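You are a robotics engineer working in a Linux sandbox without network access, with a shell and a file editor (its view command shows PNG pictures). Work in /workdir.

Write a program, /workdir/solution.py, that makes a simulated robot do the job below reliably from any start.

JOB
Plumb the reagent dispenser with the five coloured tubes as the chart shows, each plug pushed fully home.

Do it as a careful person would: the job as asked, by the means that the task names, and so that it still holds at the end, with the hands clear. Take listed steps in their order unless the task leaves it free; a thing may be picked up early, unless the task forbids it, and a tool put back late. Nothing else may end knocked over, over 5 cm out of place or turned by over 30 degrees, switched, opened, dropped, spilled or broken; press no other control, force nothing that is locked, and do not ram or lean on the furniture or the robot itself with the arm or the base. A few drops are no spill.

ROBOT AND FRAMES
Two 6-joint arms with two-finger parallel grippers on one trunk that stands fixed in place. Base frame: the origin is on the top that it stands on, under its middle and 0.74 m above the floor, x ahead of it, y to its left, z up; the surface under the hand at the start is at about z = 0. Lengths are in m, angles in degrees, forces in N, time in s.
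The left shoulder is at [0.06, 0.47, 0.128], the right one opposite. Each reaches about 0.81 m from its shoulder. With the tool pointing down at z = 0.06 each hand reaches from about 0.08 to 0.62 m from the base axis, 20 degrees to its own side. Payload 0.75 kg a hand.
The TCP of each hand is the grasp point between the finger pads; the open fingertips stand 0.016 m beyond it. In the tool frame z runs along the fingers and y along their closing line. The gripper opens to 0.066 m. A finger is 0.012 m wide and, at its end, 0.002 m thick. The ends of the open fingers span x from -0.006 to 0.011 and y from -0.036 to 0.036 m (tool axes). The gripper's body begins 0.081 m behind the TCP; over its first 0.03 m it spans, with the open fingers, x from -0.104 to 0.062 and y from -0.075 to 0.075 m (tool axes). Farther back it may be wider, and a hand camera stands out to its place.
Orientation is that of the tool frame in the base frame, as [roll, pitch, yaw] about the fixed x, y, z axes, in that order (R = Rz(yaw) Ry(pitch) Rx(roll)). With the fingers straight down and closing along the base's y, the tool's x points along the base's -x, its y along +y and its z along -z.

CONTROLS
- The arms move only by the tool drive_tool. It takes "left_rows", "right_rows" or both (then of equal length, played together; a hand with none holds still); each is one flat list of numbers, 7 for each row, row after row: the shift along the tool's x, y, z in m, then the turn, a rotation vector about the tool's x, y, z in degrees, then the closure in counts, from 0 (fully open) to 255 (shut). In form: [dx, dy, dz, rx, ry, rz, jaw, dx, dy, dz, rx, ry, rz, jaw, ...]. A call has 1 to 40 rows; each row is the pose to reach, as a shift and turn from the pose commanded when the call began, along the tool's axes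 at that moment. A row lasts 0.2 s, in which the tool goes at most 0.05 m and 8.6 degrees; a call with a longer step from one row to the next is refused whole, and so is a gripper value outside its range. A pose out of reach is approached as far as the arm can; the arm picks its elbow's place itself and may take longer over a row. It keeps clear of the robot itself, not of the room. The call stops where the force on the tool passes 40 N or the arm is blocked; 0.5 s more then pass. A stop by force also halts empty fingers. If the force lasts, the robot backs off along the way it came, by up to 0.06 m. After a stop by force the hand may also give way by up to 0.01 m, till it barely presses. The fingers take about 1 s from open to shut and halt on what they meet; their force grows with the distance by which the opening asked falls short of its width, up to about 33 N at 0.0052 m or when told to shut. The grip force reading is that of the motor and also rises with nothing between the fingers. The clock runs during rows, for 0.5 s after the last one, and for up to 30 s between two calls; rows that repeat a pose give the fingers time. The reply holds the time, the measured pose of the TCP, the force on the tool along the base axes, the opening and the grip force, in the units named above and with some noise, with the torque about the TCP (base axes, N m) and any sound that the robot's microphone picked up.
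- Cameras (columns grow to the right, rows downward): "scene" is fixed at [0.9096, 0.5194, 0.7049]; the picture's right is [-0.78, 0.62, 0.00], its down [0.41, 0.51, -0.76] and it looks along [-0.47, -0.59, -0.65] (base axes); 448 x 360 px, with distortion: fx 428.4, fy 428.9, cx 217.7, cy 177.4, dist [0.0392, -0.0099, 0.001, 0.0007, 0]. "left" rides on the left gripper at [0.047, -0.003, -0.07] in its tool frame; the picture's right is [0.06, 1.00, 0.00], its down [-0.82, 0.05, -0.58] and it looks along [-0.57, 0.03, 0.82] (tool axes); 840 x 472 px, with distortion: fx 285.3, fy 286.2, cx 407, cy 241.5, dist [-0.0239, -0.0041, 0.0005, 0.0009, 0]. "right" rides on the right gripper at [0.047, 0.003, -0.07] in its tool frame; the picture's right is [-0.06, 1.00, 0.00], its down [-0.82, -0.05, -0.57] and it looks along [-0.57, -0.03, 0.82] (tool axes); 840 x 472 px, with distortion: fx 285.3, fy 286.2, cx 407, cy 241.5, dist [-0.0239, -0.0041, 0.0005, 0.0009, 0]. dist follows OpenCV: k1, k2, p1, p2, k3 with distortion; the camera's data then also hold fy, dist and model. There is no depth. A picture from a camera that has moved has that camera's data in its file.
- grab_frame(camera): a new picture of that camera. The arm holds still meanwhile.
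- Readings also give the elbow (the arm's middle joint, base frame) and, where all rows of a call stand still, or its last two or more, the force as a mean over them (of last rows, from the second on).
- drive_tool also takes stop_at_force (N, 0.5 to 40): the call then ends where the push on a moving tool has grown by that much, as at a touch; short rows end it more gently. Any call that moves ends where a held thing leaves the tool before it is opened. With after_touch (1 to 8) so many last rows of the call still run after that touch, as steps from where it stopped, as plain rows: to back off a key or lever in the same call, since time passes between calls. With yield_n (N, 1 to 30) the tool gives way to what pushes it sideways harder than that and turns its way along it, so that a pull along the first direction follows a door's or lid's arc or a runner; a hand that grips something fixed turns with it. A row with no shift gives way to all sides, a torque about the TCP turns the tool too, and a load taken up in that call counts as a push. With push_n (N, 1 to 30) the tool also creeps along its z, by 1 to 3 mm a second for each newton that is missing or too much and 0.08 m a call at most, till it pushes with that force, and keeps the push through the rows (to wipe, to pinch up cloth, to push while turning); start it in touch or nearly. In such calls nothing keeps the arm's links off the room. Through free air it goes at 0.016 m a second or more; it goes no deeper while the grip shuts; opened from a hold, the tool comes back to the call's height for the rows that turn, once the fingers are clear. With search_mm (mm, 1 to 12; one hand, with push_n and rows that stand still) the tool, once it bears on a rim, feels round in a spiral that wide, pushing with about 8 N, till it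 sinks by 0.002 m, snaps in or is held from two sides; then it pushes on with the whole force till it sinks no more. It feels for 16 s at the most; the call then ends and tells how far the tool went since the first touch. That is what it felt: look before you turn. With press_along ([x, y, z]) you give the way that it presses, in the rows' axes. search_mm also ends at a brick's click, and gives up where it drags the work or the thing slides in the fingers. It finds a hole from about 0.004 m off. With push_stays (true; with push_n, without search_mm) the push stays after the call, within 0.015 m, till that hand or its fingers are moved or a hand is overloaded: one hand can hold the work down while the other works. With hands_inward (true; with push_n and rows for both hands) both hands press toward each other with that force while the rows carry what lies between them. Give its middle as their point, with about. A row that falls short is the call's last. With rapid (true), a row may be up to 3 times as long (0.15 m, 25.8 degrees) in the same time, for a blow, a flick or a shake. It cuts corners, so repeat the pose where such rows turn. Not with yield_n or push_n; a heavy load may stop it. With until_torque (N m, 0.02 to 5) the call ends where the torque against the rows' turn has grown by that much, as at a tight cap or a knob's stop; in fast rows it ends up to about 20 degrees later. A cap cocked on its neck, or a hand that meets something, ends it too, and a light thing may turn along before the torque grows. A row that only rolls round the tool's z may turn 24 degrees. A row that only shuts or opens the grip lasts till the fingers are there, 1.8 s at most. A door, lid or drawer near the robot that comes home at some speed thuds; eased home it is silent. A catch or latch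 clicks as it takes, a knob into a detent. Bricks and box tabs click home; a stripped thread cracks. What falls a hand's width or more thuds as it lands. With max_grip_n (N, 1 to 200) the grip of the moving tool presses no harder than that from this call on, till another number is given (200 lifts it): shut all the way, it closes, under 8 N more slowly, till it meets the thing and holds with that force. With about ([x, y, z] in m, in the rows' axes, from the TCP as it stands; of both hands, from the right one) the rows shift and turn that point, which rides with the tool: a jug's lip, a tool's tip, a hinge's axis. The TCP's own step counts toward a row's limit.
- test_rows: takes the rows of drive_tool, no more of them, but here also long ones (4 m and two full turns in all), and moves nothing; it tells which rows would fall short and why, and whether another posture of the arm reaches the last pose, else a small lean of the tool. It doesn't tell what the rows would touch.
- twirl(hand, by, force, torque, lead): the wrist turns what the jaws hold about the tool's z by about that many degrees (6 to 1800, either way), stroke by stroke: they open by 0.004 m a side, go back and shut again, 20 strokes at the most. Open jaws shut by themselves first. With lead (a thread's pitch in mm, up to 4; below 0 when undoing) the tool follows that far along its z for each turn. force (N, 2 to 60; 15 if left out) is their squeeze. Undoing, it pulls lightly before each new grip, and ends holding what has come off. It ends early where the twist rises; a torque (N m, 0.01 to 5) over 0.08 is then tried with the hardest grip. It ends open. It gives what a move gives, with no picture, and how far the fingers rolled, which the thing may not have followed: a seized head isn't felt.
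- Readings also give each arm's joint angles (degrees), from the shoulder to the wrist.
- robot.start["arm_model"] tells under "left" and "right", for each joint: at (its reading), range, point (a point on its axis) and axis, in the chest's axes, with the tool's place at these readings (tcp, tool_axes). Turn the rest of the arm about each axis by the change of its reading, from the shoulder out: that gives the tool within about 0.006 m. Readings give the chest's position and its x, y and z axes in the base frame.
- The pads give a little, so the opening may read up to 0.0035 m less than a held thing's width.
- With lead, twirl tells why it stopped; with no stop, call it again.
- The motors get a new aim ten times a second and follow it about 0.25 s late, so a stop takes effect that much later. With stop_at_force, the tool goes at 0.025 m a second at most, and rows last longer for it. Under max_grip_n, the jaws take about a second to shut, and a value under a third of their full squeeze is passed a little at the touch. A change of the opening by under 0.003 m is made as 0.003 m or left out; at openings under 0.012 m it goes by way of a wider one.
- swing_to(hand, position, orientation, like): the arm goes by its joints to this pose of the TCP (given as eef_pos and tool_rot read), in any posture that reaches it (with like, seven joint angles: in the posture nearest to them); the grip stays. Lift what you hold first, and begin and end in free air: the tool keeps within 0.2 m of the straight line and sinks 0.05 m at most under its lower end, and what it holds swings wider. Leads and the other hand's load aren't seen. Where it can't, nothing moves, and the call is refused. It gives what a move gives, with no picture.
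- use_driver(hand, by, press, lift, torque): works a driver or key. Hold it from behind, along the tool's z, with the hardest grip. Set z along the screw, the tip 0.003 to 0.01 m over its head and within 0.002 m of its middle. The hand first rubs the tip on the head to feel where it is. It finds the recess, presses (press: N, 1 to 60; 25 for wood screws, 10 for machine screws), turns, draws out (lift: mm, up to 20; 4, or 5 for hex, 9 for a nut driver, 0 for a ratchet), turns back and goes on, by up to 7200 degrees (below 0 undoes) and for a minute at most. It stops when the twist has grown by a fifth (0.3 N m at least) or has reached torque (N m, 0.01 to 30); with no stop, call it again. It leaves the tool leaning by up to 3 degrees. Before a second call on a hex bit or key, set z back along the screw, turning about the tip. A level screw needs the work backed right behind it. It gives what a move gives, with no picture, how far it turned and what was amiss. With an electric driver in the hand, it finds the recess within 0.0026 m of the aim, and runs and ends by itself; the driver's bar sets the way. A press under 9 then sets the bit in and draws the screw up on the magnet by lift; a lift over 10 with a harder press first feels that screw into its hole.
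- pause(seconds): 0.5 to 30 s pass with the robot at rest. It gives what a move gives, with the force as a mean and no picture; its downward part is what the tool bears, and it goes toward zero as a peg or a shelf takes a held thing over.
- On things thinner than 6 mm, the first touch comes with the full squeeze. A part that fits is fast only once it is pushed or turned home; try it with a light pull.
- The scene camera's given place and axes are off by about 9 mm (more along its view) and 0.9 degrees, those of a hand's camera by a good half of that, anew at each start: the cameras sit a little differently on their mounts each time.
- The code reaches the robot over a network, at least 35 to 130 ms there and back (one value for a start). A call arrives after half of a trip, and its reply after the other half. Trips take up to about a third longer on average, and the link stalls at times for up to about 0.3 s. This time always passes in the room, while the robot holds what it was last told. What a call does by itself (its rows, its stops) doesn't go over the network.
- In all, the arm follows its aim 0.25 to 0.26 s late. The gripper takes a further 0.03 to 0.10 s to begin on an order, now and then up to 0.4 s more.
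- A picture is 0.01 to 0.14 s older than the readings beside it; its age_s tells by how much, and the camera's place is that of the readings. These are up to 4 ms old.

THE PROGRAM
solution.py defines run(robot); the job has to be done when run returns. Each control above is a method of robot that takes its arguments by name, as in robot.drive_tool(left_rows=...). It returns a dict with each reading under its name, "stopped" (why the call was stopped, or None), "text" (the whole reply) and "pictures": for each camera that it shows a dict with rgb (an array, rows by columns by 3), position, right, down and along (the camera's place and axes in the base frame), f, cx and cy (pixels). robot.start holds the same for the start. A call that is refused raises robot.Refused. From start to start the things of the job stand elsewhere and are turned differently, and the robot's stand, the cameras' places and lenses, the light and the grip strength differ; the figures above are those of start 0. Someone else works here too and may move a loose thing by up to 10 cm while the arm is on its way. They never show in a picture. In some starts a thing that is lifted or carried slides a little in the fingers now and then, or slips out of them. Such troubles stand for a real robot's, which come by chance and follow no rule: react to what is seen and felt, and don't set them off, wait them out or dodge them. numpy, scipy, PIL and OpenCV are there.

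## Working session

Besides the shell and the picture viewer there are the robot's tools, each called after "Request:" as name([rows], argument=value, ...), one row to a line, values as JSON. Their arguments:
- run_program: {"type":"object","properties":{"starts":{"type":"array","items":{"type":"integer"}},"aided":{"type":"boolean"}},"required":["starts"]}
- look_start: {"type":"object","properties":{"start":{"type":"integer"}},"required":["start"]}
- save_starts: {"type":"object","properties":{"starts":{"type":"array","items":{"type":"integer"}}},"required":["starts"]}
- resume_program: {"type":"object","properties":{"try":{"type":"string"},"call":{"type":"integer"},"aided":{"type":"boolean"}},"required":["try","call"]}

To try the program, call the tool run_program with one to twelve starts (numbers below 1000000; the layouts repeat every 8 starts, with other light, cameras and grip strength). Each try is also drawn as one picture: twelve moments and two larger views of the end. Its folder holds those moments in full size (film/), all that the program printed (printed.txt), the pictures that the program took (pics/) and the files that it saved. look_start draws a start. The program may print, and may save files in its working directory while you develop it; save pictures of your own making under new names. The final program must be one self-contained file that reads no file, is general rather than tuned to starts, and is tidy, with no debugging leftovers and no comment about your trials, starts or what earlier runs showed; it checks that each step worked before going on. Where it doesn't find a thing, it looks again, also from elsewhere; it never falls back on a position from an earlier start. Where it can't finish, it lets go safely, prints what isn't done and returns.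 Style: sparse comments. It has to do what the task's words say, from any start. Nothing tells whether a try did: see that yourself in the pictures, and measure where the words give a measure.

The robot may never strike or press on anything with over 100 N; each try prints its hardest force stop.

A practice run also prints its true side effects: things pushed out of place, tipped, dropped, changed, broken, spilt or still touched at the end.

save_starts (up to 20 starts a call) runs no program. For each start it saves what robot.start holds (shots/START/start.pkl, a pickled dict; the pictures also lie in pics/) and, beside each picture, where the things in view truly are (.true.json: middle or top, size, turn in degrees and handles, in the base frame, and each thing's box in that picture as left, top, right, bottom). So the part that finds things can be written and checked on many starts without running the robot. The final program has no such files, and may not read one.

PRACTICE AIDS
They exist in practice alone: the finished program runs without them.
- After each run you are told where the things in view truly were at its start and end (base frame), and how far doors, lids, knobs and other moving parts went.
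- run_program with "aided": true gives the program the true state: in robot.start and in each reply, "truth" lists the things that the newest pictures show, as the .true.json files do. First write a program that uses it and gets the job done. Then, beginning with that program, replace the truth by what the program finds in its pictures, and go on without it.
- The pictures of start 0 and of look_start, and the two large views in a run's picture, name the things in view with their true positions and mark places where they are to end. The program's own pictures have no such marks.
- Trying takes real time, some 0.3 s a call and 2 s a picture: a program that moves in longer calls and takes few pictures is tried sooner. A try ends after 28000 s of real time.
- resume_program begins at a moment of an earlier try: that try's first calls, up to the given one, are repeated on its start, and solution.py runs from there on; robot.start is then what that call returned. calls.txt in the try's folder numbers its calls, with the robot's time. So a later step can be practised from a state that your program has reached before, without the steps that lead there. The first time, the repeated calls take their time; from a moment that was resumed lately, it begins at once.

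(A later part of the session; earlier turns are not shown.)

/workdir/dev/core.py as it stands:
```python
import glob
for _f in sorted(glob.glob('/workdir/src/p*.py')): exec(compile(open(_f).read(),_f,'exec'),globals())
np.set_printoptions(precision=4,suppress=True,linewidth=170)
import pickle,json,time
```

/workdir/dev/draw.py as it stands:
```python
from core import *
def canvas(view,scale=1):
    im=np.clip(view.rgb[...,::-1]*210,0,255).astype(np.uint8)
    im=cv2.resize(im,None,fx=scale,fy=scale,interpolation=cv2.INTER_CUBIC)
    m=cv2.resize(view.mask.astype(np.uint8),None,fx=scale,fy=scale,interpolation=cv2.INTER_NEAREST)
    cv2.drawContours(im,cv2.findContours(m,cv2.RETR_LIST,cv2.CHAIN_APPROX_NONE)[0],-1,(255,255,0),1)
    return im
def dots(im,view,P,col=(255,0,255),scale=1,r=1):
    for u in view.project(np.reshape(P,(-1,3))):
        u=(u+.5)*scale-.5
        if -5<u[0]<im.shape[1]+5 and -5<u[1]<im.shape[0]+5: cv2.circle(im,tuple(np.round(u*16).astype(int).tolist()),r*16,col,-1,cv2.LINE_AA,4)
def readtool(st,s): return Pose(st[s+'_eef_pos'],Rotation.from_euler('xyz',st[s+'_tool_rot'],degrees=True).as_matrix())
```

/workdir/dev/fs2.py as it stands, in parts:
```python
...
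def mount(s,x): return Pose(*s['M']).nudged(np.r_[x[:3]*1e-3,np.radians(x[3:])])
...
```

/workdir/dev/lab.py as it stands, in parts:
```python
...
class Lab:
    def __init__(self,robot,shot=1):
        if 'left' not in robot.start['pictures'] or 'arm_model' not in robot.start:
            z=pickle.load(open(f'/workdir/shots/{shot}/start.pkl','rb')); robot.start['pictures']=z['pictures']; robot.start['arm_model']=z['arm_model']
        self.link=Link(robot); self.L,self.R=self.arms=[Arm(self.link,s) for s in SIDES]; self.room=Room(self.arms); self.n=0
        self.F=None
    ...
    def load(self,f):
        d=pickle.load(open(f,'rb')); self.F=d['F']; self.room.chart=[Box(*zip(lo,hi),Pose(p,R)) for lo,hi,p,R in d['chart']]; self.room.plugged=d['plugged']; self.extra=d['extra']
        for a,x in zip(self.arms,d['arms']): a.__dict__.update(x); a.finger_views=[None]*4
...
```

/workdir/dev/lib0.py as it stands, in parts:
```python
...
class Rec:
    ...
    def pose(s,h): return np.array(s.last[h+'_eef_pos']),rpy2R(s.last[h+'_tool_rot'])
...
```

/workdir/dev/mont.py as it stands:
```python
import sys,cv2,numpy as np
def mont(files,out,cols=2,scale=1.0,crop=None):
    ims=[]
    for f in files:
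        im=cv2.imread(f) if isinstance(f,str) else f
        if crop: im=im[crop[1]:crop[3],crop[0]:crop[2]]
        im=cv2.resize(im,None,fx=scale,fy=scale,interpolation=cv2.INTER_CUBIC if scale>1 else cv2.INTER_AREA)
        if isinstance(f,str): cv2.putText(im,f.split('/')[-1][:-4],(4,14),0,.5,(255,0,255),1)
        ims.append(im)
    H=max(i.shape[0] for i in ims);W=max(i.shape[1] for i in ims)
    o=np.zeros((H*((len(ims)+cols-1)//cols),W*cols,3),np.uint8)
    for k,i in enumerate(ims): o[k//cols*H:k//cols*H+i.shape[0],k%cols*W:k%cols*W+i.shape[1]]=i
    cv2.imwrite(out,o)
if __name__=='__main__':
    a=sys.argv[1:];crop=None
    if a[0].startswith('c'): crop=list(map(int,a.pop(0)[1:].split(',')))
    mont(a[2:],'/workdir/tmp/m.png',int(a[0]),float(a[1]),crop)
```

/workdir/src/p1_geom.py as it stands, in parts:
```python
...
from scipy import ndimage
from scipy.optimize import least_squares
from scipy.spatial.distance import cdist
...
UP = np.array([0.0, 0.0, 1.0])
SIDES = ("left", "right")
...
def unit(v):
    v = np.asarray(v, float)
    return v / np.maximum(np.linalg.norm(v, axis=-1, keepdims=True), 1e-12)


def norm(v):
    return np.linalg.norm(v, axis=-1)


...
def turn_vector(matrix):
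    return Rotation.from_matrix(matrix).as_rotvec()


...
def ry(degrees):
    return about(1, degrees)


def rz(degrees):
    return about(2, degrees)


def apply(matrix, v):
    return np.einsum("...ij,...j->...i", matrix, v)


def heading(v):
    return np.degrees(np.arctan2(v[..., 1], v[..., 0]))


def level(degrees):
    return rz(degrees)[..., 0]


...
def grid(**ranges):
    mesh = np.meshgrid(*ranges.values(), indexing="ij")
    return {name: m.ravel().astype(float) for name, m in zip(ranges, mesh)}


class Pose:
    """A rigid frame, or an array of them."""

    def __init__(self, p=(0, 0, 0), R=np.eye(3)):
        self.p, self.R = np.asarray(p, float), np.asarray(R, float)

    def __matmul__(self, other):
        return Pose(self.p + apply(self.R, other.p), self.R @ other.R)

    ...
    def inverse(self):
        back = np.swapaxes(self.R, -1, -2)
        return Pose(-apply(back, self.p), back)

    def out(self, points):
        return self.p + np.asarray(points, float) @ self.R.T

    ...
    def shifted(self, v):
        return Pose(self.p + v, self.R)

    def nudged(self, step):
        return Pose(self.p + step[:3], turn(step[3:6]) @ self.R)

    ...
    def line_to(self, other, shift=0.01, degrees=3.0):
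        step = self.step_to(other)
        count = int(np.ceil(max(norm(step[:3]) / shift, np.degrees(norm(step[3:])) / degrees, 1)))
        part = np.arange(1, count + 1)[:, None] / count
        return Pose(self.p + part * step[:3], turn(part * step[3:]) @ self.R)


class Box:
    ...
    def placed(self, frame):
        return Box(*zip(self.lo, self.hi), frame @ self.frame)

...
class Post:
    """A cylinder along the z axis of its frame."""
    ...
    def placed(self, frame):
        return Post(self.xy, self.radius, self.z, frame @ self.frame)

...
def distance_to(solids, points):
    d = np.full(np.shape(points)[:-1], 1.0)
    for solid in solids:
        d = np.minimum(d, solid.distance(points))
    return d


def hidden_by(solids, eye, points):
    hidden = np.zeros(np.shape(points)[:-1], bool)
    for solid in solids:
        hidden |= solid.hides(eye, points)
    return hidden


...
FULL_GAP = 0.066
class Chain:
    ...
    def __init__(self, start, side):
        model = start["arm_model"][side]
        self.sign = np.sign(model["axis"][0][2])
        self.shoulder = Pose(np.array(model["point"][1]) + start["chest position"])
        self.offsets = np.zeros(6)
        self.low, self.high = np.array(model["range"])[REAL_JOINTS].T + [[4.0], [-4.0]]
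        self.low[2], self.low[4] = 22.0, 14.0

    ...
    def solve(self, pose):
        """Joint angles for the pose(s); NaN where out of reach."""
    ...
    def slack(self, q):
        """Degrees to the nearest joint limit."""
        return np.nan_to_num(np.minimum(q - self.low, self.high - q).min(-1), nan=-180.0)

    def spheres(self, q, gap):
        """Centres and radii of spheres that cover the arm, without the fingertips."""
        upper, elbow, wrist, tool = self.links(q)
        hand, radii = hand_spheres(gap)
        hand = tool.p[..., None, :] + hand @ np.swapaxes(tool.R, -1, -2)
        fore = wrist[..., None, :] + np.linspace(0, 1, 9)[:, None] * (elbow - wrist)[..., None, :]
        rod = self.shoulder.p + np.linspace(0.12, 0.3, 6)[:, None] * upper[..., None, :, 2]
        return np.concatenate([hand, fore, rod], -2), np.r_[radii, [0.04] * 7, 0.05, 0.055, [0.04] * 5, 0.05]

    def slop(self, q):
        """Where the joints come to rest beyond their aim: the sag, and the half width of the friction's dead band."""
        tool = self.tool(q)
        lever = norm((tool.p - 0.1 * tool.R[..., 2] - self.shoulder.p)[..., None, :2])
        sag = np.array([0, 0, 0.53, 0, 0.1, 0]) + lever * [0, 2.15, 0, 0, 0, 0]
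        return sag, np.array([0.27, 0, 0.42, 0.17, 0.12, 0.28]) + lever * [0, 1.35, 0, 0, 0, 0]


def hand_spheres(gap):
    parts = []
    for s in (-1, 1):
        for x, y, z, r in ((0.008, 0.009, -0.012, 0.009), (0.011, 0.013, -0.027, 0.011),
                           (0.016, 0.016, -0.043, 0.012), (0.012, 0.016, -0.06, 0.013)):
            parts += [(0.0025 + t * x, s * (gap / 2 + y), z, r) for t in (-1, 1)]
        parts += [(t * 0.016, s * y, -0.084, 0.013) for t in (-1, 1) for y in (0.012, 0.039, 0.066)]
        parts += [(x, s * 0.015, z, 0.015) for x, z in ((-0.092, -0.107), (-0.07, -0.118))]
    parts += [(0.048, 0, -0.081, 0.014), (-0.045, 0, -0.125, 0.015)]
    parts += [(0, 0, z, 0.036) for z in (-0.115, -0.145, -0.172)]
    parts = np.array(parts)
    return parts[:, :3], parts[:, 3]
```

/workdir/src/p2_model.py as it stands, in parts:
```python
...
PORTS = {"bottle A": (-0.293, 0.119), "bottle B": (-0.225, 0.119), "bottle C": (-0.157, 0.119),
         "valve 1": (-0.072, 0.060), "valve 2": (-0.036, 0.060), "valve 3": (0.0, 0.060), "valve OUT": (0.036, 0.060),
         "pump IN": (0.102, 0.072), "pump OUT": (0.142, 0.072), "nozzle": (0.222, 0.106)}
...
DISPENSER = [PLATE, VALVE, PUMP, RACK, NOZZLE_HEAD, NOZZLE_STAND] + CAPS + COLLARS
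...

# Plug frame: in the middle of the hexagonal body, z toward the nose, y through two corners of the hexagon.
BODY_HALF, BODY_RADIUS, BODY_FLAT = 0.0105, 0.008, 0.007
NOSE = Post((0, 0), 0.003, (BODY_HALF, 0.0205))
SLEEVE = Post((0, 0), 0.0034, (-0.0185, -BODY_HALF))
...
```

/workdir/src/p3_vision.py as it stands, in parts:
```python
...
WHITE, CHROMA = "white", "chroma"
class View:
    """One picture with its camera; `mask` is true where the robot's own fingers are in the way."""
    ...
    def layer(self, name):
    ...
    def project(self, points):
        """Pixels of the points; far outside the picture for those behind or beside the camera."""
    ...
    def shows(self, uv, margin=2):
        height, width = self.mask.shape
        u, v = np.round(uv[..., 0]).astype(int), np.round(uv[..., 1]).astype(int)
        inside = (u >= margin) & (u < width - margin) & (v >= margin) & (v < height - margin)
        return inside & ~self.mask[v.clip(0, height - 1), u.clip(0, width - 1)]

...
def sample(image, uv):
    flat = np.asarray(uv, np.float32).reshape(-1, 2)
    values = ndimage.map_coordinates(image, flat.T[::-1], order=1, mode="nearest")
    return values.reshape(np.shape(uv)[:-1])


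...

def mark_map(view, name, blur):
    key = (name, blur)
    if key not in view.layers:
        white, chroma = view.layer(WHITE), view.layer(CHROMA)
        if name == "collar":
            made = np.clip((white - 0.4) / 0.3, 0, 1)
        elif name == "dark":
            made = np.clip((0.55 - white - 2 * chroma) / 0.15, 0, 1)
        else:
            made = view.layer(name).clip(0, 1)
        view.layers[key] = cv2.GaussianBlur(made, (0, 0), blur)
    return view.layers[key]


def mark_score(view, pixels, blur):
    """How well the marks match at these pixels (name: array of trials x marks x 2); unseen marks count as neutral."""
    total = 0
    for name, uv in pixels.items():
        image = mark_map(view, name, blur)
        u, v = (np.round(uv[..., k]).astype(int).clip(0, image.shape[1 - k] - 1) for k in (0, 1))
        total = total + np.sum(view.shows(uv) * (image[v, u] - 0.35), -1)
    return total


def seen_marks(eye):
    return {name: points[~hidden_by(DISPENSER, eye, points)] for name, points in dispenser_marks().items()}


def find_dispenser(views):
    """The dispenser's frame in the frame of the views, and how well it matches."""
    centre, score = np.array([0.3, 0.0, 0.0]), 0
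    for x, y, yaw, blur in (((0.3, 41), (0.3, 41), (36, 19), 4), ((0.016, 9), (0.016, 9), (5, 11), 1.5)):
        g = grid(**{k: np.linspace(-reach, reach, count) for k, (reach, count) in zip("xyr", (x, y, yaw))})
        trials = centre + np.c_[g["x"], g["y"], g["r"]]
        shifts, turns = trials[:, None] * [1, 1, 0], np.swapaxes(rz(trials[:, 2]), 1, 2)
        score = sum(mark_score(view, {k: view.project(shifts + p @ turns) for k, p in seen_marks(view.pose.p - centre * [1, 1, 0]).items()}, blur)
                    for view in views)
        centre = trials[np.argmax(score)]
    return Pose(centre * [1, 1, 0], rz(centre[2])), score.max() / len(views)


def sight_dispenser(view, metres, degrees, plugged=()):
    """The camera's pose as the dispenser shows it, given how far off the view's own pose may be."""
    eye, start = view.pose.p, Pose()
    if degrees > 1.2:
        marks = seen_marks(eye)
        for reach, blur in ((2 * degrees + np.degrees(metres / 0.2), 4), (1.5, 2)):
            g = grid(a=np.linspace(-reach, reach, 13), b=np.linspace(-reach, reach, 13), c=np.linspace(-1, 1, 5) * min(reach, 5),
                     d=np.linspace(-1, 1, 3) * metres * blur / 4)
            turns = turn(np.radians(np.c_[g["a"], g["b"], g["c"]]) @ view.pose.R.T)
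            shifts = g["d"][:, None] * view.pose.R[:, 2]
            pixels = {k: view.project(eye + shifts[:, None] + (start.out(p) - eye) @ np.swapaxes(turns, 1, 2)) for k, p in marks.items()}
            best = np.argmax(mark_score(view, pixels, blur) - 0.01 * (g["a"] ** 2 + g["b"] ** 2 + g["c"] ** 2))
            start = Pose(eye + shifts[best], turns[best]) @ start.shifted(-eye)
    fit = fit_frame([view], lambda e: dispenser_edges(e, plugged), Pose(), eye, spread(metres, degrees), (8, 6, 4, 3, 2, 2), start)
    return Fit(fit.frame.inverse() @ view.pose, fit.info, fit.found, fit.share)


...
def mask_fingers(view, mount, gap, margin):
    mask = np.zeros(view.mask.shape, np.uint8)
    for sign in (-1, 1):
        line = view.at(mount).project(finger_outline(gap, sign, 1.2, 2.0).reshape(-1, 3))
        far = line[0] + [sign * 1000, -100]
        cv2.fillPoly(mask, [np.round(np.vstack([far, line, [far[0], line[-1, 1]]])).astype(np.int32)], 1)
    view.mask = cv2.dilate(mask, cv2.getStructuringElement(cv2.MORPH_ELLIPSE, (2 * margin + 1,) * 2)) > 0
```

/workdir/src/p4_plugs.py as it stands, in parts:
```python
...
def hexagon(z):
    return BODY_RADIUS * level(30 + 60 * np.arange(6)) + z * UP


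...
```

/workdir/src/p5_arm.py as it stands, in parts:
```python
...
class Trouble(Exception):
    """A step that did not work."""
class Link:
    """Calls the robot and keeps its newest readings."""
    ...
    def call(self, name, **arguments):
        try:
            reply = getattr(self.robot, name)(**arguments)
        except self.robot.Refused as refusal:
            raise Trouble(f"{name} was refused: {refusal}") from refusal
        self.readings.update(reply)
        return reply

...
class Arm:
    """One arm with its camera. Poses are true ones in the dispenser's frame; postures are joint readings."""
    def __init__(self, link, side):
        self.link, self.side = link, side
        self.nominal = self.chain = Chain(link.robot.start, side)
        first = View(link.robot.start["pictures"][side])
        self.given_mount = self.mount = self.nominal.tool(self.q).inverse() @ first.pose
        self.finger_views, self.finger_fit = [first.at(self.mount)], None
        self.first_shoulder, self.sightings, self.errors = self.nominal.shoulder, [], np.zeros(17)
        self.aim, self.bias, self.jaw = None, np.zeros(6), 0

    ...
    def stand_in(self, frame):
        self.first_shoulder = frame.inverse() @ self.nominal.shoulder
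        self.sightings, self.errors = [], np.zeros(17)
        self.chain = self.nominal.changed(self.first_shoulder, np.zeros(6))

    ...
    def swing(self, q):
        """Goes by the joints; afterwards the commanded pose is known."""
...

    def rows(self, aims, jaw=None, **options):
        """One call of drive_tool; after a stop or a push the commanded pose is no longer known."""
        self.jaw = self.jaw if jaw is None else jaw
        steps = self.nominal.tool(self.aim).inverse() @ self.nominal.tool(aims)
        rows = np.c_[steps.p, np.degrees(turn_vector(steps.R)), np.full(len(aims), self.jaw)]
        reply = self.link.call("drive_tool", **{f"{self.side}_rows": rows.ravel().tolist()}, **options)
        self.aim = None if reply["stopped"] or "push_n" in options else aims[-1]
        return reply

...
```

View /workdir/tmp/m.png

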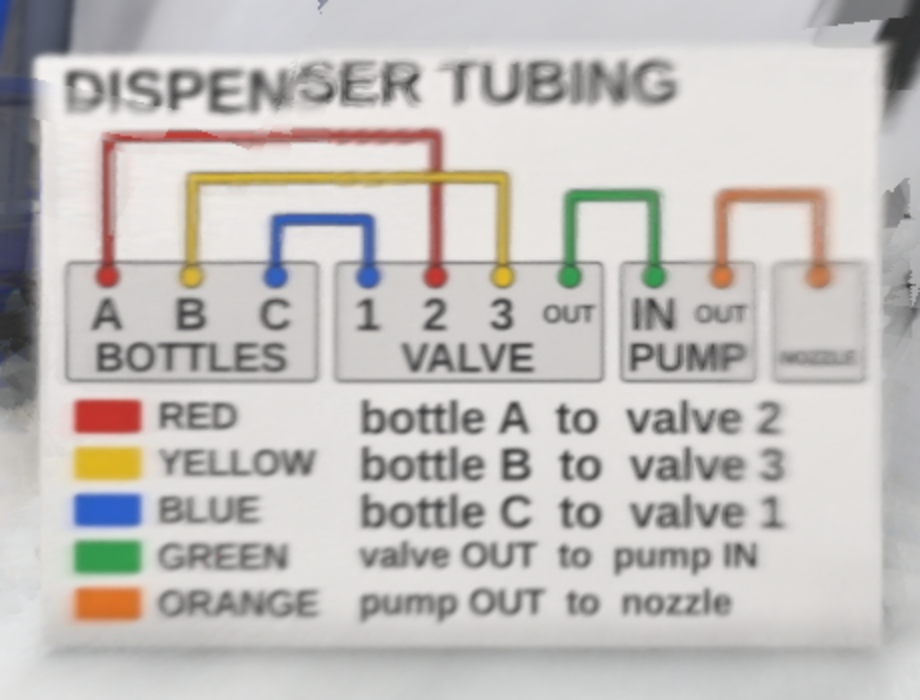

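```bash
cd /workdir; cp -r src /workdir/tmp/src_v1; python - <<'E'
import re
def sub(f,a,b,n=1):
    s=open(f).read(); assert s.count(a)>=1,(f,a); open(f,'w').write(s.replace(a,b,n))
# model
sub('src/p2_model.py','''# Plug frame:''','''# Chart frame: on the table under the middle of the board's front edge; the print is placed across and up the board.
COLOURS = ("red", "yellow", "blue", "green", "orange")
CHART_FACE = Pose(R=ry(-30))
CHART = [Box((-0.012, 0), (-0.21, 0.21), (0, 0.305), CHART_FACE), Box((-0.195, -0.12), (-0.21, 0.21), (0, 0.2))]
KEY_ACROSS, KEY_UP = -0.176, (0.121, 0.0975, 0.074, 0.0505, 0.027)
DOTS_ACROSS, DOTS_UP = np.array([-0.1765, -0.1345, -0.0925, -0.046, -0.0125, 0.021, 0.0545, 0.097, 0.131, 0.1795]), 0.191

# Plug frame:''')
sub('src/p2_model.py','(BODY_HALF, 0.0205)','(BODY_HALF, 0.0215)')
sub('src/p1_geom.py','from scipy.optimize import least_squares','from scipy.optimize import least_squares, linear_sum_assignment')
s=open('src/p3_vision.py').read()
a=s.index('def find_dispenser'); b=s.index('def sight_dispenser')
s=s[:a]+'''def search_frame(views, marks, start, stages):
    """The upright frame near `start` whose marks match the pictures best, and its score."""
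    centre, score = np.array([*start.p[:2], heading(start.R[:, 0])]), 0
    for metres, steps, degrees, turns, blur in stages:
        g = grid(x=np.linspace(-metres, metres, steps), y=np.linspace(-metres, metres, steps), yaw=np.linspace(-degrees, degrees, turns))
        trials = centre + np.c_[g["x"], g["y"], g["yaw"]]
        shifts, back = trials[:, None] * [1, 1, 0], np.swapaxes(rz(trials[:, 2]), 1, 2)
        score = sum(mark_score(view, {k: view.project(shifts + p @ back) for k, p in marks(view.pose.p - centre * [1, 1, 0]).items()}, blur)
                    for view in views)
        centre = trials[np.argmax(score)]
    return Pose(centre * [1, 1, 0], rz(centre[2])), score.max()


def find_dispenser(view):
    return search_frame([view], seen_marks, Pose((0.3, 0, 0)), ((0.3, 41, 36, 19, 4), (0.016, 9, 5, 11, 1.5)))


def on_chart(across, up):
    g = grid(across=across, up=up)
    return CHART_FACE.out(np.c_[0 * g["up"], g["across"], g["up"]])


def chart_marks(_):
    marks = {colour: on_chart(KEY_ACROSS + np.array([-0.011, 0, 0.011]), [up]) for colour, up in zip(COLOURS, KEY_UP)}
    marks["ink"] = on_chart(DOTS_ACROSS, [DOTS_UP, DOTS_UP + 0.012])
    return marks


def find_chart(views, start, metres):
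    """The chart's frame, searched for within so many metres of `start`, and its score."""
    stages = ((metres, int(metres / 0.006) | 1, 36, 13, 4), (0.018, 10, 8, 9, 2.5), (0.005, 6, 2, 5, 1))
    return search_frame(views, chart_marks, start, stages)


def read_chart(views, frame):
    """The two ports of each colour, from the dots over the ports' names; None if too few dots are legible."""
    dots = frame.out(on_chart(DOTS_ACROSS, DOTS_UP + np.array([-0.002, 0.002, 0.01, 0.018]))).reshape(len(PORTS), -1, 3)
    votes = np.zeros((len(PORTS), len(COLOURS)))
    for view in views:
        uv = view.project(dots)
        clear = view.shows(uv) & ~hidden_by(DISPENSER, view.pose.p, dots)
        votes += np.array([np.mean(clear * sample(view.layer(colour), uv), 1) for colour in COLOURS]).T
    colours = linear_sum_assignment(np.repeat(votes, 2, 1), maximize=True)[1] // 2
    if np.sum((votes.argmax(1) == colours) & (votes.max(1) > 0.3)) < len(PORTS) - 1:
        return None
    return {colour: [port for port, k in zip(PORTS, colours) if COLOURS[k] == colour] for colour in COLOURS}


'''+s[b:]
s=s.replace('''        elif name == "dark":
            made''','''        elif name == "ink":
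            made = np.max([view.layer(colour) for colour in COLOURS], 0).clip(0, 1)
        elif name == "dark":
            made''')
open('src/p3_vision.py','w').write(s)
E
cd dev; cat > t9.py <<'E'
from draw import *
import mont
ims=[]
for n in range(36):
    st=pickle.load(open(f'../shots/{n}/start.pkl','rb')); v=View(st['pictures']['scene']); t=time.time()
    F,s=find_dispenser(v); C,c=find_chart([v],Pose((.1,0,0)),.4)
    r=read_chart([v],C)
    print(n%8,F.p[:2].round(3),round(heading(F.R[:,0])),round(s,1),'| chart',C.out([-.099,0,0])[:2].round(3),round(heading(C.R[:,0])),round(c,1),r and ''.join(p[-1] for k in r for p in r[k]),round(time.time()-t,1))
E
python t9.py | sort -s -k1,1
```

```text
0 [0.383 0.019] -1 46.1 | chart [-0.105 -0.359] -2 3.8 None 1.0
0 [ 0.352 -0.004] 0 48.0 | chart [-0.251 -0.314] -44 9.8 None 0.9
0 [ 0.36  -0.004] 1 43.5 | chart [0.083 0.096] 23 10.4 None 0.8
0 [ 0.368 -0.011] 0 49.0 | chart [-0.298 -0.131] -25 3.8 None 0.9
0 [ 0.375 -0.004] 1 47.5 | chart [-0.212 -0.398] -5 1.3 None 0.9
1 [0.15  0.068] 0 21.4 | chart [-0.354 -0.23 ] 46 3.4 None 0.9
1 [0.131 0.064] 0 36.1 | chart [-0.26  0.08] 36 9.4 None 0.7
1 [0.087 0.049] 7 16.8 | chart [-0.392 -0.352] -46 0.0 None 1.0
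1 [0.109 0.042] 1 22.7 | chart [-0.4   -0.283] 10 6.5 None 0.9
1 [0.105 0.113] 0 33.7 | chart [-0.285  0.134] 31 9.1 None 0.7
2 [0.364 0.   ] 1 45.4 | chart [-0.392 -0.352] -46 0.0 None 0.9
2 [0.349 0.015] 0 40.2 | chart [ 0.39  -0.337] -3 2.2 None 0.9
2 [0.386 0.008] -1 51.0 | chart [-0.392 -0.352] -46 0.0 None 0.9
2 [0.352 0.03 ] 1 35.3 | chart [-0.392 -0.352] -46 0.0 None 0.8
2 [0.371 0.015] 0 42.6 | chart [ 0.418 -0.405] 39 6.7 None 0.7
3 [ 0.386 -0.011] 0 48.0 | chart [ 0.007 -0.192] 22 4.5 None 0.9
3 [0.375 0.004] 0 49.8 | chart [ 0.041 -0.207] 24 2.6 None 0.9
3 [0.364 0.007] 1 42.7 | chart [ 0.054 -0.282] 14 8.8 None 0.8
3 [0.382 0.027] -1 40.6 | chart [ 0.149 -0.276] 23 3.3 None 0.9
3 [0.375 0.008] 0 45.3 | chart [-0.392 -0.352] -46 0.0 None 1.0
4 [0.36 0.  ] 1 46.8 | chart [-0.076 -0.341] -36 1.3 None 0.9
4 [0.352 0.046] -1 34.4 | chart [-0.198  0.012] -46 1.0 None 0.7
4 [ 0.367 -0.011] 1 45.2 | chart [ 0.089 -0.079] 37 4.1 None 0.9
4 [ 0.39  -0.019] 2 41.5 | chart [ 0.124 -0.076] 32 5.5 None 0.8
5 [0.371 0.004] 1 47.5 | chart [ 0.011 -0.267] 22 2.7 None 0.9
5 [0.364 0.004] 0 43.3 | chart [-0.184  0.284] -41 1.3 None 0.8
5 [0.375 0.015] 0 44.8 | chart [ 0.067 -0.011] 36 9.4 None 0.8
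5 [ 0.394 -0.034] 1 39.4 | chart [ 0.093 -0.067] 37 8.8 None 0.8
6 [0.149 0.045] -3 22.4 | chart [-0.415 -0.386] -22 0.0 None 0.9
6 [0.12  0.079] -2 24.7 | chart [-0.01  -0.406] 21 1.2 None 1.0
6 [ 0.584 -0.304] -36 6.8 | chart [-0.399 -0.359] -40 0.0 None 0.9
6 [0.124 0.045] 0 30.7 | chart [-0.398 -0.106] 1 7.8 None 1.0
7 [0.094 0.072] 0 26.0 | chart [-0.415 -0.386] -22 0.0 None 0.9
7 [0.123 0.083] 1 27.7 | chart [-0.38  -0.141] 16 4.9 None 0.8
7 [0.101 0.068] 0 39.3 | chart [-0.416 -0.15 ] 20 3.5 None 0.9
7 [0.098 0.038] 2 25.5 | chart [-0.242 -0.433] 20 7.8 None 0.9
```

```bash
cd /workdir; python - <<'E'
s=open('src/p3_vision.py').read()
a=s.index('def mark_map'); b=s.index('def seen_marks')
s=s[:a]+'''def mark_map(view, name, blur):
    """How much each pixel speaks for a mark of this kind within about `blur` pixels."""
    key = (name, blur)
    if key not in view.layers:
        white, chroma = view.layer(WHITE), view.layer(CHROMA)
        if name.endswith("ink"):
            made = np.max([view.layer(colour) for colour in COLOURS if name in ("ink", f"{colour} ink")], 0).clip(0, 1)
            made = made * np.clip((cv2.blur(white, (25, 25)) - 0.2) / 0.15, 0, 1)
            made = cv2.dilate(made, np.ones((int(1.5 * blur) | 1,) * 2)) + 0.3
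        elif name == "collar":
            made = np.clip((white - 0.4) / 0.3, 0, 1)
        elif name == "dark":
            made = np.clip((0.55 - white - 2 * chroma) / 0.15, 0, 1)
        else:
            made = view.layer(name).clip(0, 1)
        view.layers[key] = cv2.GaussianBlur(made, (0, 0), blur / 2 if name.endswith("ink") else blur) - 0.35
    return view.layers[key]


def mark_score(view, pixels, blur):
    """How well the marks match at these pixels (name: array of trials x marks x 2); unseen marks count as neutral."""
    total = 0
    for name, uv in pixels.items():
        image = mark_map(view, name, blur)
        u, v = (np.round(uv[..., k]).astype(int).clip(0, image.shape[1 - k] - 1) for k in (0, 1))
        total = total + np.sum(view.shows(uv) * image[v, u], -1)
    return total


'''+s[b:]
s=s.replace('marks = {colour: on_chart(','marks = {f"{colour} ink": on_chart(')
open('src/p3_vision.py','w').write(s)
E
cd dev; python t9.py | sort -s -k1,1 | cut -d'|' -f1,2 | awk '{print $1, $0}' | sed 's/^\(.\).*| /\1 /'
```

```text
0 chart [0.206 0.165] -12 25.3 None 1.2
0 chart [0.165 0.144] -9 26.3 None 0.9
0 chart [0.128 0.122] 7 18.5 None 0.7
0 chart [0.185 0.139] -10 14.0 None 1.4
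0 chart [0.193 0.138] -9 17.4 None 1.0
1 chart [ 0.192 -0.155] 4 7.4 None 1.0
1 chart [-0.17   0.158] -1 21.7 None 0.7
1 chart [-0.235  0.09 ] 20 13.9 None 0.9
1 chart [ 0.342 -0.029] -32 6.6 None 1.0
1 chart [-0.222  0.204] 3 17.8 None 0.7
2 chart [0.16  0.101] -3 23.9 None 1.0
2 chart [0.138 0.12 ] -6 20.4 None 0.9
2 chart [0.152 0.1  ] 6 16.4 None 1.0
2 chart [0.138 0.153] -6 17.9 None 0.8
2 chart [0.1   0.088] 18 17.8 None 0.8
3 chart [0.204 0.132] -1 22.3 A2B3C1TNTe 0.9
3 chart [0.188 0.154] -1 22.1 None 1.0
3 chart [0.172 0.155] 0 21.8 None 1.0
3 chart [0.19  0.182] -2 20.3 None 0.9
3 chart [0.142 0.138] 13 12.5 None 1.0
4 chart [ 0.19  -0.008] -2 20.2 None 0.9
4 chart [0.169 0.059] -8 17.0 None 0.8
4 chart [ 0.186 -0.002] -4 20.0 A2B3C1TNTe 1.1
4 chart [ 0.214 -0.012] -2 17.9 None 0.8
5 chart [0.172 0.048] -4 17.6 None 1.0
5 chart [0.158 0.049] -2 24.2 None 0.9
5 chart [0.084 0.013] 28 19.0 None 1.0
5 chart [0.188 0.01 ] -2 19.2 None 0.8
6 chart [-0.184 -0.062] -2 22.9 None 0.9
6 chart [-0.291 -0.071] 26 14.9 None 1.0
6 chart [-0.188 -0.026] -4 23.1 None 1.2
6 chart [-0.196 -0.058] -2 19.6 A2B3C1TNTe 1.1
7 chart [-0.25  -0.037] 14 16.5 None 0.9
7 chart [-0.176 -0.016] 4 11.9 None 0.9
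7 chart [-0.206 -0.026] 4 15.1 A2B3C1TNTe 1.2
7 chart [-0.275 -0.128] 35 14.3 None 0.9
```

```bash
cd /workdir; python - <<'E'
def sub(f,a,b,n=1):
    s=open(f).read(); assert s.count(a)>=1,(f,a); open(f,'w').write(s.replace(a,b,n))
sub('src/p1_geom.py','self.low[2], self.low[4] = 22.0, 14.0','self.low[2], self.low[4] = 20.0, 10.0')
sub('src/p1_geom.py','[0.04] * 5, 0.05]','[0.03] * 5, 0.045]')
sub('src/p1_geom.py','''((0.008, 0.009, -0.012, 0.009), (0.011, 0.013, -0.027, 0.011),
                           (0.016, 0.016, -0.043, 0.012), (0.012, 0.016, -0.06, 0.013)):
            parts += [(0.0025 + t * x,''','''((0.006, 0.008, -0.012, 0.008), (0.009, 0.012, -0.027, 0.011),
                           (0.014, 0.016, -0.043, 0.012), (0.012, 0.016, -0.06, 0.013)):
            parts += [(t * x,''')
sub('src/p1_geom.py','''class Pose:''','''def dense(corners, step):
    """The corners with even steps of at most this size between them."""
    return np.concatenate([corners[:1]] + [np.linspace(a, b, int(np.abs(b - a).max() / step) + 2)[1:] for a, b in zip(corners, corners[1:])])


class Pose:''')
sub('src/p1_geom.py','''    def nudged(self''','''    def back(self, metres):
        return Pose(self.p - metres * self.R[..., 2], self.R)

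    def nudged(self''')
s=open('src/p5_arm.py').read()
s=s[:s.index('    def rows(self')]+'''    def rows(self, aims):
        steps = self.nominal.tool(self.aim).inverse() @ self.nominal.tool(aims)
        return np.c_[steps.p, np.degrees(turn_vector(steps.R)), np.full(len(aims), self.jaw)].ravel().tolist()

    def aims_for(self, path):
        """Aims that make the soft joints follow the postures."""
        sag, band = self.chain.slop(path)
        moves = np.diff(np.vstack([self.q, path]), axis=0)
        lead, leads = (self.aim - self.q + sag[0] + self.bias).clip(-band[0], band[0]), []
        for move, limit in zip(moves, band):
            lead = (lead + 6 * move).clip(-limit, limit)
            leads.append(lead)
        return path - sag - self.bias + np.array(leads)

    def straight(self, pose):
        path = self.chain.solve(self.tool.line_to(pose))
        if self.chain.slack(path).min() < min(self.chain.slack(self.q), 0) - 3:
            raise Trouble("a pose is out of reach")
        return path

    def slide(self, pose, pace=0.02):
        follow([self], self.straight(pose)[:, None], pace)

    def settle(self, pose, tolerance=0.0007, tries=3):
        """Goes straight to the pose and corrects what the joints fall short of."""
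        for _ in range(tries):
            self.slide(pose, 0.01)
            if norm(self.tool.p - pose.p) < tolerance:
                break

    def bear(self, shift):
        """Shifts the aim without regard to where the hand gets to; tells what was heard."""
        if self.aim is None:
            self.swing(self.q)
        start = self.chain.tool(self.aim)
        return drive([self], self.chain.solve(start.line_to(start.shifted(shift), 0.002))[:, None])

    def grip(self, gap):
        if self.aim is None:
            self.swing(self.q)
        jaw = int(np.clip(255 * (1 - gap / FULL_GAP), 0, 255))
        if jaw != self.jaw or abs(self.gap - gap) > 0.02:
            self.jaw, self.held = jaw, None
            drive([self], self.aim[None, None])


def drive(arms, aims):
    """Plays the aims (rows x arms x joints) and tells what was heard. After a stop the commanded poses are unknown."""
    heard = ""
    for part in np.array_split(aims, (len(aims) + 39) // 40):
        reply = arms[0].link.call("drive_tool", **{f"{arm.side}_rows": arm.rows(part[:, k]) for k, arm in enumerate(arms)})
        heard += "".join(line for line in reply["text"].splitlines() if line.startswith("heard"))
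        for k, arm in enumerate(arms):
            arm.aim = None if reply["stopped"] else part[-1, k]
        if reply["stopped"]:
            raise Trouble(f"the arm was stopped: {reply['stopped']}")
    return heard


def paced(arms, path, pace):
    """The path (rows x arms x joints) in rows of at most `pace` metres, without its first one."""
    fine, cost = dense(path, 1.0), 1e-9
    for k, arm in enumerate(arms):
        tools = arm.chain.tool(fine[:, k])
        turns = np.degrees(norm(turn_vector(tools.R[1:] @ np.swapaxes(tools.R[:-1], 1, 2))))
        cost = np.maximum(cost, np.maximum(norm(np.diff(tools.p, axis=0)) / pace, turns / 6.5))
    cost = np.r_[0, np.cumsum(cost)]
    marks = np.linspace(0, cost[-1], int(cost[-1]) + 2)[1:]
    return np.apply_along_axis(lambda joint: np.interp(marks, cost, joint), 0, fine)


def follow(arms, path, pace=0.035):
    """Takes the arms through the postures (rows x arms x joints) together."""
    for arm in arms:
        if arm.aim is None:
            arm.swing(arm.q)
    path = paced(arms, np.concatenate([[[arm.q for arm in arms]], path]), pace)
    aims = np.stack([np.vstack([arm.aim, arm.aims_for(path[:, k])]) for k, arm in enumerate(arms)], 1)
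    drive(arms, np.concatenate([paced(arms, aims[:2], 0.04), paced(arms, aims[1:3], 0.04)[:len(aims) - 2 and None], aims[3:]]))
    for k, arm in enumerate(arms):
        arm.bias = (arm.bias + 0.3 * (arm.q - path[-1, k])).clip(-0.4, 0.4)
'''
s=s.replace('''    drive(arms, np.concatenate([paced(arms, aims[:2], 0.04), paced(arms, aims[1:3], 0.04)[:len(aims) - 2 and None], aims[3:]]))
''','''    drive(arms, np.concatenate([paced(arms, aims[k:k + 2], 0.048, 8.3) for k in range(len(path))]))
''').replace('def paced(arms, path, pace):','def paced(arms, path, pace, degrees=6.5):').replace('turns / 6.5','turns / degrees')
s=s.replace('self.aim, self.bias, self.jaw = None, np.zeros(6), 0','self.aim, self.bias, self.jaw, self.held = None, np.zeros(6), 0, None')
s=s.replace('''        self.readings.update(reply)
''','''        self.readings.update(reply)
''')
open('src/p5_arm.py','w').write(s)
E
cat > src/p6_room.py <<'E'


# ---------------------------------------------------------------- keeping clear

TABLE = Box((-2, 2), (-2, 2), (-1, 0))
BEHIND = [Box((-0.06, 0), (-0.25, 0.36), (0, 0.305), CHART_FACE.shifted([-0.07, 0, 0]))]


def stem(port):
    """A seated plug with the start of its tube."""
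    y, z = PORTS[port]
    return [Post((0, y), BODY_RADIUS, (0, z + 2 * BODY_HALF)), Post((0, y), SLEEVE.radius, (0, z + 0.04))]


class Room:
    """What the arms have to keep clear of, in the dispenser's frame."""

    def __init__(self, arms):
        self.arms, self.chart, self.plugged = arms, BEHIND, {}
        self.random = np.random.default_rng(0)

    def other(self, arm):
        return self.arms[arm is self.arms[0]]

    @property
    def base(self):
        """The robot's base frame."""
        arm = max(self.arms, key=lambda a: len(a.sightings))
        return arm.chain.shoulder @ arm.nominal.shoulder.inverse()

    def fixtures(self):
        return DISPENSER + [TABLE, MAST.placed(self.base)] + self.chart

    def solids(self):
        return self.fixtures() + [part for port in self.plugged for part in stem(port)]

    def spheres(self, arm, q, gap=None, tips=True):
        gap = arm.gap if gap is None else gap
        centres, radii = arm.chain.spheres(q, gap)
        if not tips:
            return centres, radii
        ends = [[0.0025, s * (gap / 2 + 0.003), 0.011] for s in (-1, 1)]
        if arm.held:
            ends += list(arm.held.frame.out([0.016 * UP, 0 * UP]))
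        tool = arm.chain.tool(q)
        ends = tool.p[..., None, :] + np.array(ends) @ np.swapaxes(tool.R, -1, -2)
        return np.concatenate([centres, ends], -2), np.r_[radii, [0.007] * ends.shape[-2]]

    def free(self, arm, q, solids=None, **hand):
        """The least distance from the arm in these postures to the solids."""
        centres, radii = self.spheres(arm, q, **hand)
        return (distance_to(self.solids() if solids is None else solids, centres) - radii).min(-1)

    def apart(self, arm, q, theirs=None, **hand):
        """The least distance between the arm in these postures and the other one, less a margin."""
        other = self.other(arm)
        (a, ra), (b, rb) = self.spheres(arm, q, **hand), self.spheres(other, other.q if theirs is None else theirs)
        squares = np.sum(a * a, -1)[..., None] + np.sum(b * b, -1)[..., None, :] - 2 * a @ np.swapaxes(b, -1, -2)
        return (np.sqrt(np.maximum(squares, 0)) - ra[:, None] - rb).min((-1, -2)) - 0.01

    def clearance(self, arm, q, **hand):
        return np.minimum(self.free(arm, q, **hand), self.apart(arm, q, **hand))

    def ways(self, arms, ends):
        """Lists of corners between the two ends (each arms x joints), the plainest first."""
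        def lifted(end, heights):
            heights = np.broadcast_to(heights, len(arms))
            return np.array([arm.chain.solve(arm.chain.tool(q).shifted(h * UP)) for arm, q, h in zip(arms, ends[end], heights)])

        yield []
        for a, b in sorted(itertools.product((0, 0.04, 0.08, 0.14), repeat=2), key=sum)[1:]:
            yield [lifted(0, a), lifted(1, b)]
        for scatter in np.linspace(3, 35, 300):
            part = self.random.uniform(0, 1, (len(arms), 6 if self.random.random() < 0.5 else 1))
            via = ends[0] + part * (ends[1] - ends[0]) + scatter * (0.6 * self.random.normal(size=ends[0].shape) - [0, 0.6, 0, 0, 0, 0])
            yield [lifted(0, self.random.uniform(0, 0.08, len(arms))), via, lifted(1, self.random.uniform(0, 0.08, len(arms)))]

    def route(self, goals, margin=0.02, allowed=None):
        """A clear path (rows x arms x joints) to the goals (arm: posture) that passes the test `allowed`, or None."""
        arms = list(goals)
        ends = np.array([[arm.q for arm in arms], list(goals.values())])
        solids = self.solids()

        def distances(path):
            between = self.apart(arms[0], path[:, 0], path[:, 1] if len(arms) > 1 else None)
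            return np.stack([self.free(arm, path[:, k], solids) for k, arm in enumerate(arms)] + [between], 1)

        at_ends = distances(ends)
        for way in self.ways(arms, ends):
            if way and min(arm.chain.slack(np.array(way)[:, k]).min() for k, arm in enumerate(arms)) < -2:
                continue
            path = dense(np.array([ends[0], *way, ends[1]]), 2.5)
            places = [arm.chain.tool(path[:, k]).p for k, arm in enumerate(arms)]
            gone = np.stack([norm(p[:, None] - p[[0, -1]]) for p in places], -1)
            gone = np.concatenate([gone, gone.max(-1, keepdims=True)], -1)
            needed = np.minimum(margin, (at_ends - 0.003 + 0.2 * gone).min(1))
            if (allowed is None or allowed(dict(zip(arms, np.swapaxes(path, 0, 1))))) and np.all(distances(path) >= needed):
                return path
        return None

    def go(self, goals, pace=0.035, **options):
        path = self.route(goals, **options)
        if path is None:
            raise Trouble("no clear way for the arm")
        follow(list(goals), path, pace)

    def viewpoints(self, arm, target, distances, steepness=(55, 90), headings=(0, 360), count=1500):
        """Clear postures whose camera sees the target ahead of the fingers, the nearest to the present one first."""
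        draw = self.random.uniform
        sight = (rz(draw(*headings, count)) @ ry(draw(*steepness, count)))[..., 0]
        x = unit(np.cross(np.cross(sight, level(draw(0, 360, count))), sight))
        R = np.stack([x, np.cross(sight, x), sight], -1) @ ry(12)
        eyes = target - sight * draw(*distances, count)[:, None]
        q = arm.chain.solve(Pose(eyes - apply(R, arm.mount.p), R))
        keep = arm.chain.slack(q) > 5
        keep[keep] = [not hidden_by(DISPENSER, eye, target[None] + 0.004 * UP)[0] for eye in eyes[keep]]
        q = q[keep]
        q = q[self.clearance(arm, q) > 0.03] if len(q) else q
        return q[np.argsort(norm((q - arm.q) * [2, 2, 2, 1, 1, 0.7]))]
E
cat > src/p7_survey.py <<'E'


# ---------------------------------------------------------------- getting to know the bench

class Survey:
    """Finds the dispenser, the chart and the tubes, and calibrates the arms on the way."""

    def __init__(self, link, room):
        self.link, self.room, self.views = link, room, []

    def park(self, arm):
        outward = 1 if arm.side == "left" else -1
        q = arm.nominal.solve(Pose((0.36, 0.44 * outward, 0.26), ry(170)))
        if np.abs(q - arm.q).max() > 5:
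            self.room.go({arm: q})

    def view(self, arm, postures):
        """A picture from the first of the postures that the arm can get to, or None."""
        for q in postures[:4]:
            path = self.room.route({arm: q})
            if path is not None:
                follow([arm], path)
                return arm.look()
        return None

    def new_postures(self, arm, postures):
        """The postures, with those first that differ most from the ones that the arm has been calibrated in."""
        known = np.array([q for q, _, _ in arm.sightings])
        return postures[np.argsort(-np.minimum(cdist(postures, known).min(1), 60), kind="stable")]

    def first_sight(self, arm):
        """Looks for the dispenser, first where the arm believes it to be."""
        side = 0.08 if arm.side == "left" else -0.12
        elsewhere = [self.room.base.out((x, y + side, 0.06)) for y in (0, -side) for x in (0.25, 0.4, 0.12)]
        for target in [np.array([0, side, 0.06]), np.array([0.02, 0, 0.06])] + elsewhere:
            postures = self.room.viewpoints(arm, target, (0.27, 0.34), (60, 90), count=3000)
            view = self.view(arm, postures[np.abs(arm.chain.tool(postures).R[:, 1, 1]) > 0.85])
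            if view is None:
                continue
            base = arm.chain.shoulder @ arm.nominal.shoulder.inverse()
            frame, score = find_dispenser(view.at(base.inverse() @ view.pose))
            if score > 12:
                arm.stand_in(frame)
                view.pose = arm.tool @ arm.mount
                if arm.sight(view):
                    return
                arm.stand_in(base.inverse())
        raise Trouble("the dispenser was not found")

    def calibrate(self, arm):
        self.first_sight(arm)
        side = 1 if arm.side == "left" else -1
        for x, y in itertools.islice(itertools.cycle(((0, 0), (0.03, 0.15), (0.08, 0.04), (0.08, 0.14))), 10):
            target = np.array([x, side * y - 0.03, 0.12 if side * y < -0.06 and x < 0.05 else 0.065])
            view = self.view(arm, self.new_postures(arm, self.room.viewpoints(arm, target, (0.24, 0.32), (60, 90))))
            if view is not None and arm.sight(view):
                self.views.append(view)
            if len(arm.sightings) >= 5:
                return
        raise Trouble("the dispenser could not be seen well enough")

    def study_chart(self, arm, scene):
        """Finds the chart and returns what it says."""
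        views = list(self.views)
        frame, score = find_chart(views + [scene], Pose((-0.25, 0.05, 0)), 0.25)
        for attempt in range(8):
            target = frame.out(on_chart([self.room.random.uniform(-0.1, 0.1) if attempt else -0.03], [0.17]))[0]
            if score < 12 and attempt % 2:
                target = np.array([-0.25, self.room.random.uniform(-0.15, 0.2), 0.15])
            if attempt in (3, 6):
                self.park(arm)
                arm = self.room.other(arm)
            far = 0.12 - target[0]
            view = self.view(arm, self.room.viewpoints(arm, target, (far, far + 0.15), (10, 60), (130, 230), 6000))
            if view is None:
                continue
            views.append(view)
            frame, score = find_chart(views, Pose((-0.25, 0.05, 0)), 0.25)
            wanted = read_chart(views, frame)
            if wanted:
                self.room.chart = [part.placed(frame) for part in CHART]
                return wanted
        raise Trouble("the chart could not be read")

    def begin(self):
        """Returns the two ports of each colour."""
        left, right = self.room.arms
        frame, _ = find_dispenser(View(self.link.robot.start["pictures"]["scene"]))
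        for arm in self.room.arms:
            arm.stand_in(frame)
        for arm in self.room.arms:
            self.park(arm)
        scene = self.link.picture("scene")
        frame, _ = find_dispenser(scene)
        for arm in self.room.arms:
            arm.stand_in(frame)
        self.calibrate(left)
        self.park(left)
        right.stand_in(self.room.base.inverse())
        self.calibrate(right)
        wanted = self.study_chart(right, scene.at(self.room.base @ scene.pose))
        for arm in self.room.arms:
            self.park(arm)
        return wanted
E
cat > dev/rec.py <<'E'
"""dev harness: logs looks, saves state at checkpoints"""
from draw import *
import mont,os,traceback,core
D6=np.array([1e3,1e3,1e3,57.3,57.3,57.3])
class Rec:
    calls=0; looks=[]; t0=time.process_time()
def patch(robot,shot=None,calls=0):
    Rec.calls=calls; Rec.looks=[]
    if shot is not None:
        z=pickle.load(open(f'/workdir/shots/{shot}/start.pkl','rb')); robot.start['pictures']=z['pictures']; robot.start['arm_model']=z['arm_model']
    if hasattr(Link,'_call'): return
    Link._call=Link.call; Arm._look=Arm.look
    def call(self,name,**k):
        Rec.calls+=1; return self._call(name,**k)
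    def look(self):
        v=self._look(); v.n=Rec.calls; v.side=self.side
        Rec.looks.append(dict(n=Rec.calls,side=self.side,pose=v.pose,mount=self.mount,gap=self.gap,q=self.q,truth=self.link.readings.get('truth'))); pickle.dump(Rec.looks,open('looks.pkl','wb')); return v
    Link.call=call; Arm.look=look
class P(pickle.Pickler):
    def persistent_id(self,o):
        if isinstance(o,Link): return ('link',)
        if isinstance(o,View): return ('view',getattr(o,'dir',os.getcwd()),getattr(o,'n',None),getattr(o,'side',None),o.pose.p.tolist(),o.pose.R.tolist(),np.packbits(o.mask).tobytes()) if hasattr(o,'n') else ('none',)
def save(obj,name=None): P(open(name or f'state{Rec.calls}.pkl','wb')).dump(obj)
def picture(d,n,side):
    f=f'{d}/pics/{n:03d}_{side}'; j=json.load(open(f+'.json')); j=j.get('camera',j); j['rgb']=cv2.imread(f+'.png')[...,::-1]; return j
def load(f,link=None):
    class U(pickle.Unpickler):
        def persistent_load(self,i):
            if i[0]=='link': return link
            if i[0]=='none': return None
            v=View(picture(*i[1:4])); v.dir,v.n,v.side=i[1:4]; v.pose=Pose(i[4],i[5]); v.mask=np.unpackbits(np.frombuffer(i[6],np.uint8)).reshape(v.mask.shape)>0; return v
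    return U(open(f,'rb')).load()
def oldview(d,n):
    e=[e for e in pickle.load(open(d+'/looks.pkl','rb')) if e['n']==n][0]; v=View(picture(d,n,e['side'])); v.pose=e['pose']; mask_fingers(v,e['mount'],e['gap'],2); v.e=e; return v
def crop(v,P,frames=(),half=90,scale=3):
    im=canvas(v,scale)
    for f in frames: dots(im,v,f.out(np.r_[hexagon(BODY_HALF),hexagon(-BODY_HALF),[[0,0,NOSE.z[1]],[0,0,SLEEVE.z[0]]]]),scale=scale)
    u=(v.project(P)*scale).astype(int).clip(0,[im.shape[1],im.shape[0]]); h=half*scale
    return cv2.copyMakeBorder(im,h,h,h,h,0)[u[1]:u[1]+2*h,u[0]:u[0]+2*h].copy()
E
cat > dev/e7.py <<'E'
from rec import *
def run(robot):
    patch(robot); link=Link(robot); room=Room([Arm(link,s) for s in SIDES]); S=Survey(link,room)
    w=S.begin(); save((S,w)); B=room.base.inverse(); C=B@room.chart[1].frame
    print(Rec.calls,len(Rec.looks),'F',B.p.round(3),'chart',C.out([-.099,0,0]).round(3),round(heading(C.R[:,0])),''.join(p[-1] for k in w for p in w[k]),'cpu',round(time.process_time()-Rec.t0))
E
cat > solution.py <<'E'
import sys; sys.path.insert(0,'/workdir/dev')
from e7 import run
E
cat runs/010_start1/pics/010_left.json 2>/dev/null | head -c 600; ls runs/010_start1/pics | head -8; head -12 runs/010_start1/calls.txt | cut -c1-100
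```

```text
{"position": [0.1513, 0.1668, 0.3476], "right": [0.0001, 0.8891, -0.4576], "down": [0.9583, 0.1307, 0.254], "along": [0.2857, -0.4386, -0.8521], "f": 285.3, "cx": 407.0, "cy": 241.5, "fy": 286.2, "dist": [-0.0239, -0.0041, 0.0005, 0.0009, 0], "model": "radial", "age_s": 0.026}000_left.json
000_left.png
000_right.json
000_right.png
000_scene.json
000_scene.png
007_left.json
007_left.png
1 1.4 s swing_to
2 3.8 s drive_tool
3 4.5 s swing_to
4 7.1 s drive_tool
5 9.8 s drive_tool
6 9.9 s grab_frame
7 12.7 s drive_tool
8 12.7 s grab_frame
9 16.7 s drive_tool
10 16.7 s grab_frame
11 20.2 s drive_tool
12 20.2 s grab_frame
```

```bash
cd /workdir; ls runs/010_start1/pics/*.png | xargs -n1 basename | tr '\n' ' '; grep grab runs/010_start1/calls.txt | cut -d' ' -f1 | tr '\n' ' '; echo; ls runs/012_start1/pics/*.png | xargs -n1 basename | tr '\n' ' '; grep grab runs/012_start1/calls.txt | cut -d' ' -f1 | tr '\n' ' '
```

```text
000_left.png 000_right.png 000_scene.png 007_left.png 010_left.png 012_left.png 015_left.png 017_left.png 020_left.png 024_right.png 026_right.png 029_right.png 031_right.png 034_right.png 036_right.png 6 8 10 12 14 16 19 21 23 25 27 29 
046_left.png 048_left.png 051_right.png 053_left.png 054_right.png 057_left.png 058_right.png 060_left.png 061_right.png 6 8 10 12 14 16 19 21 23 25 27 29 35 37 40 42 43 45 46 48 49 
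```

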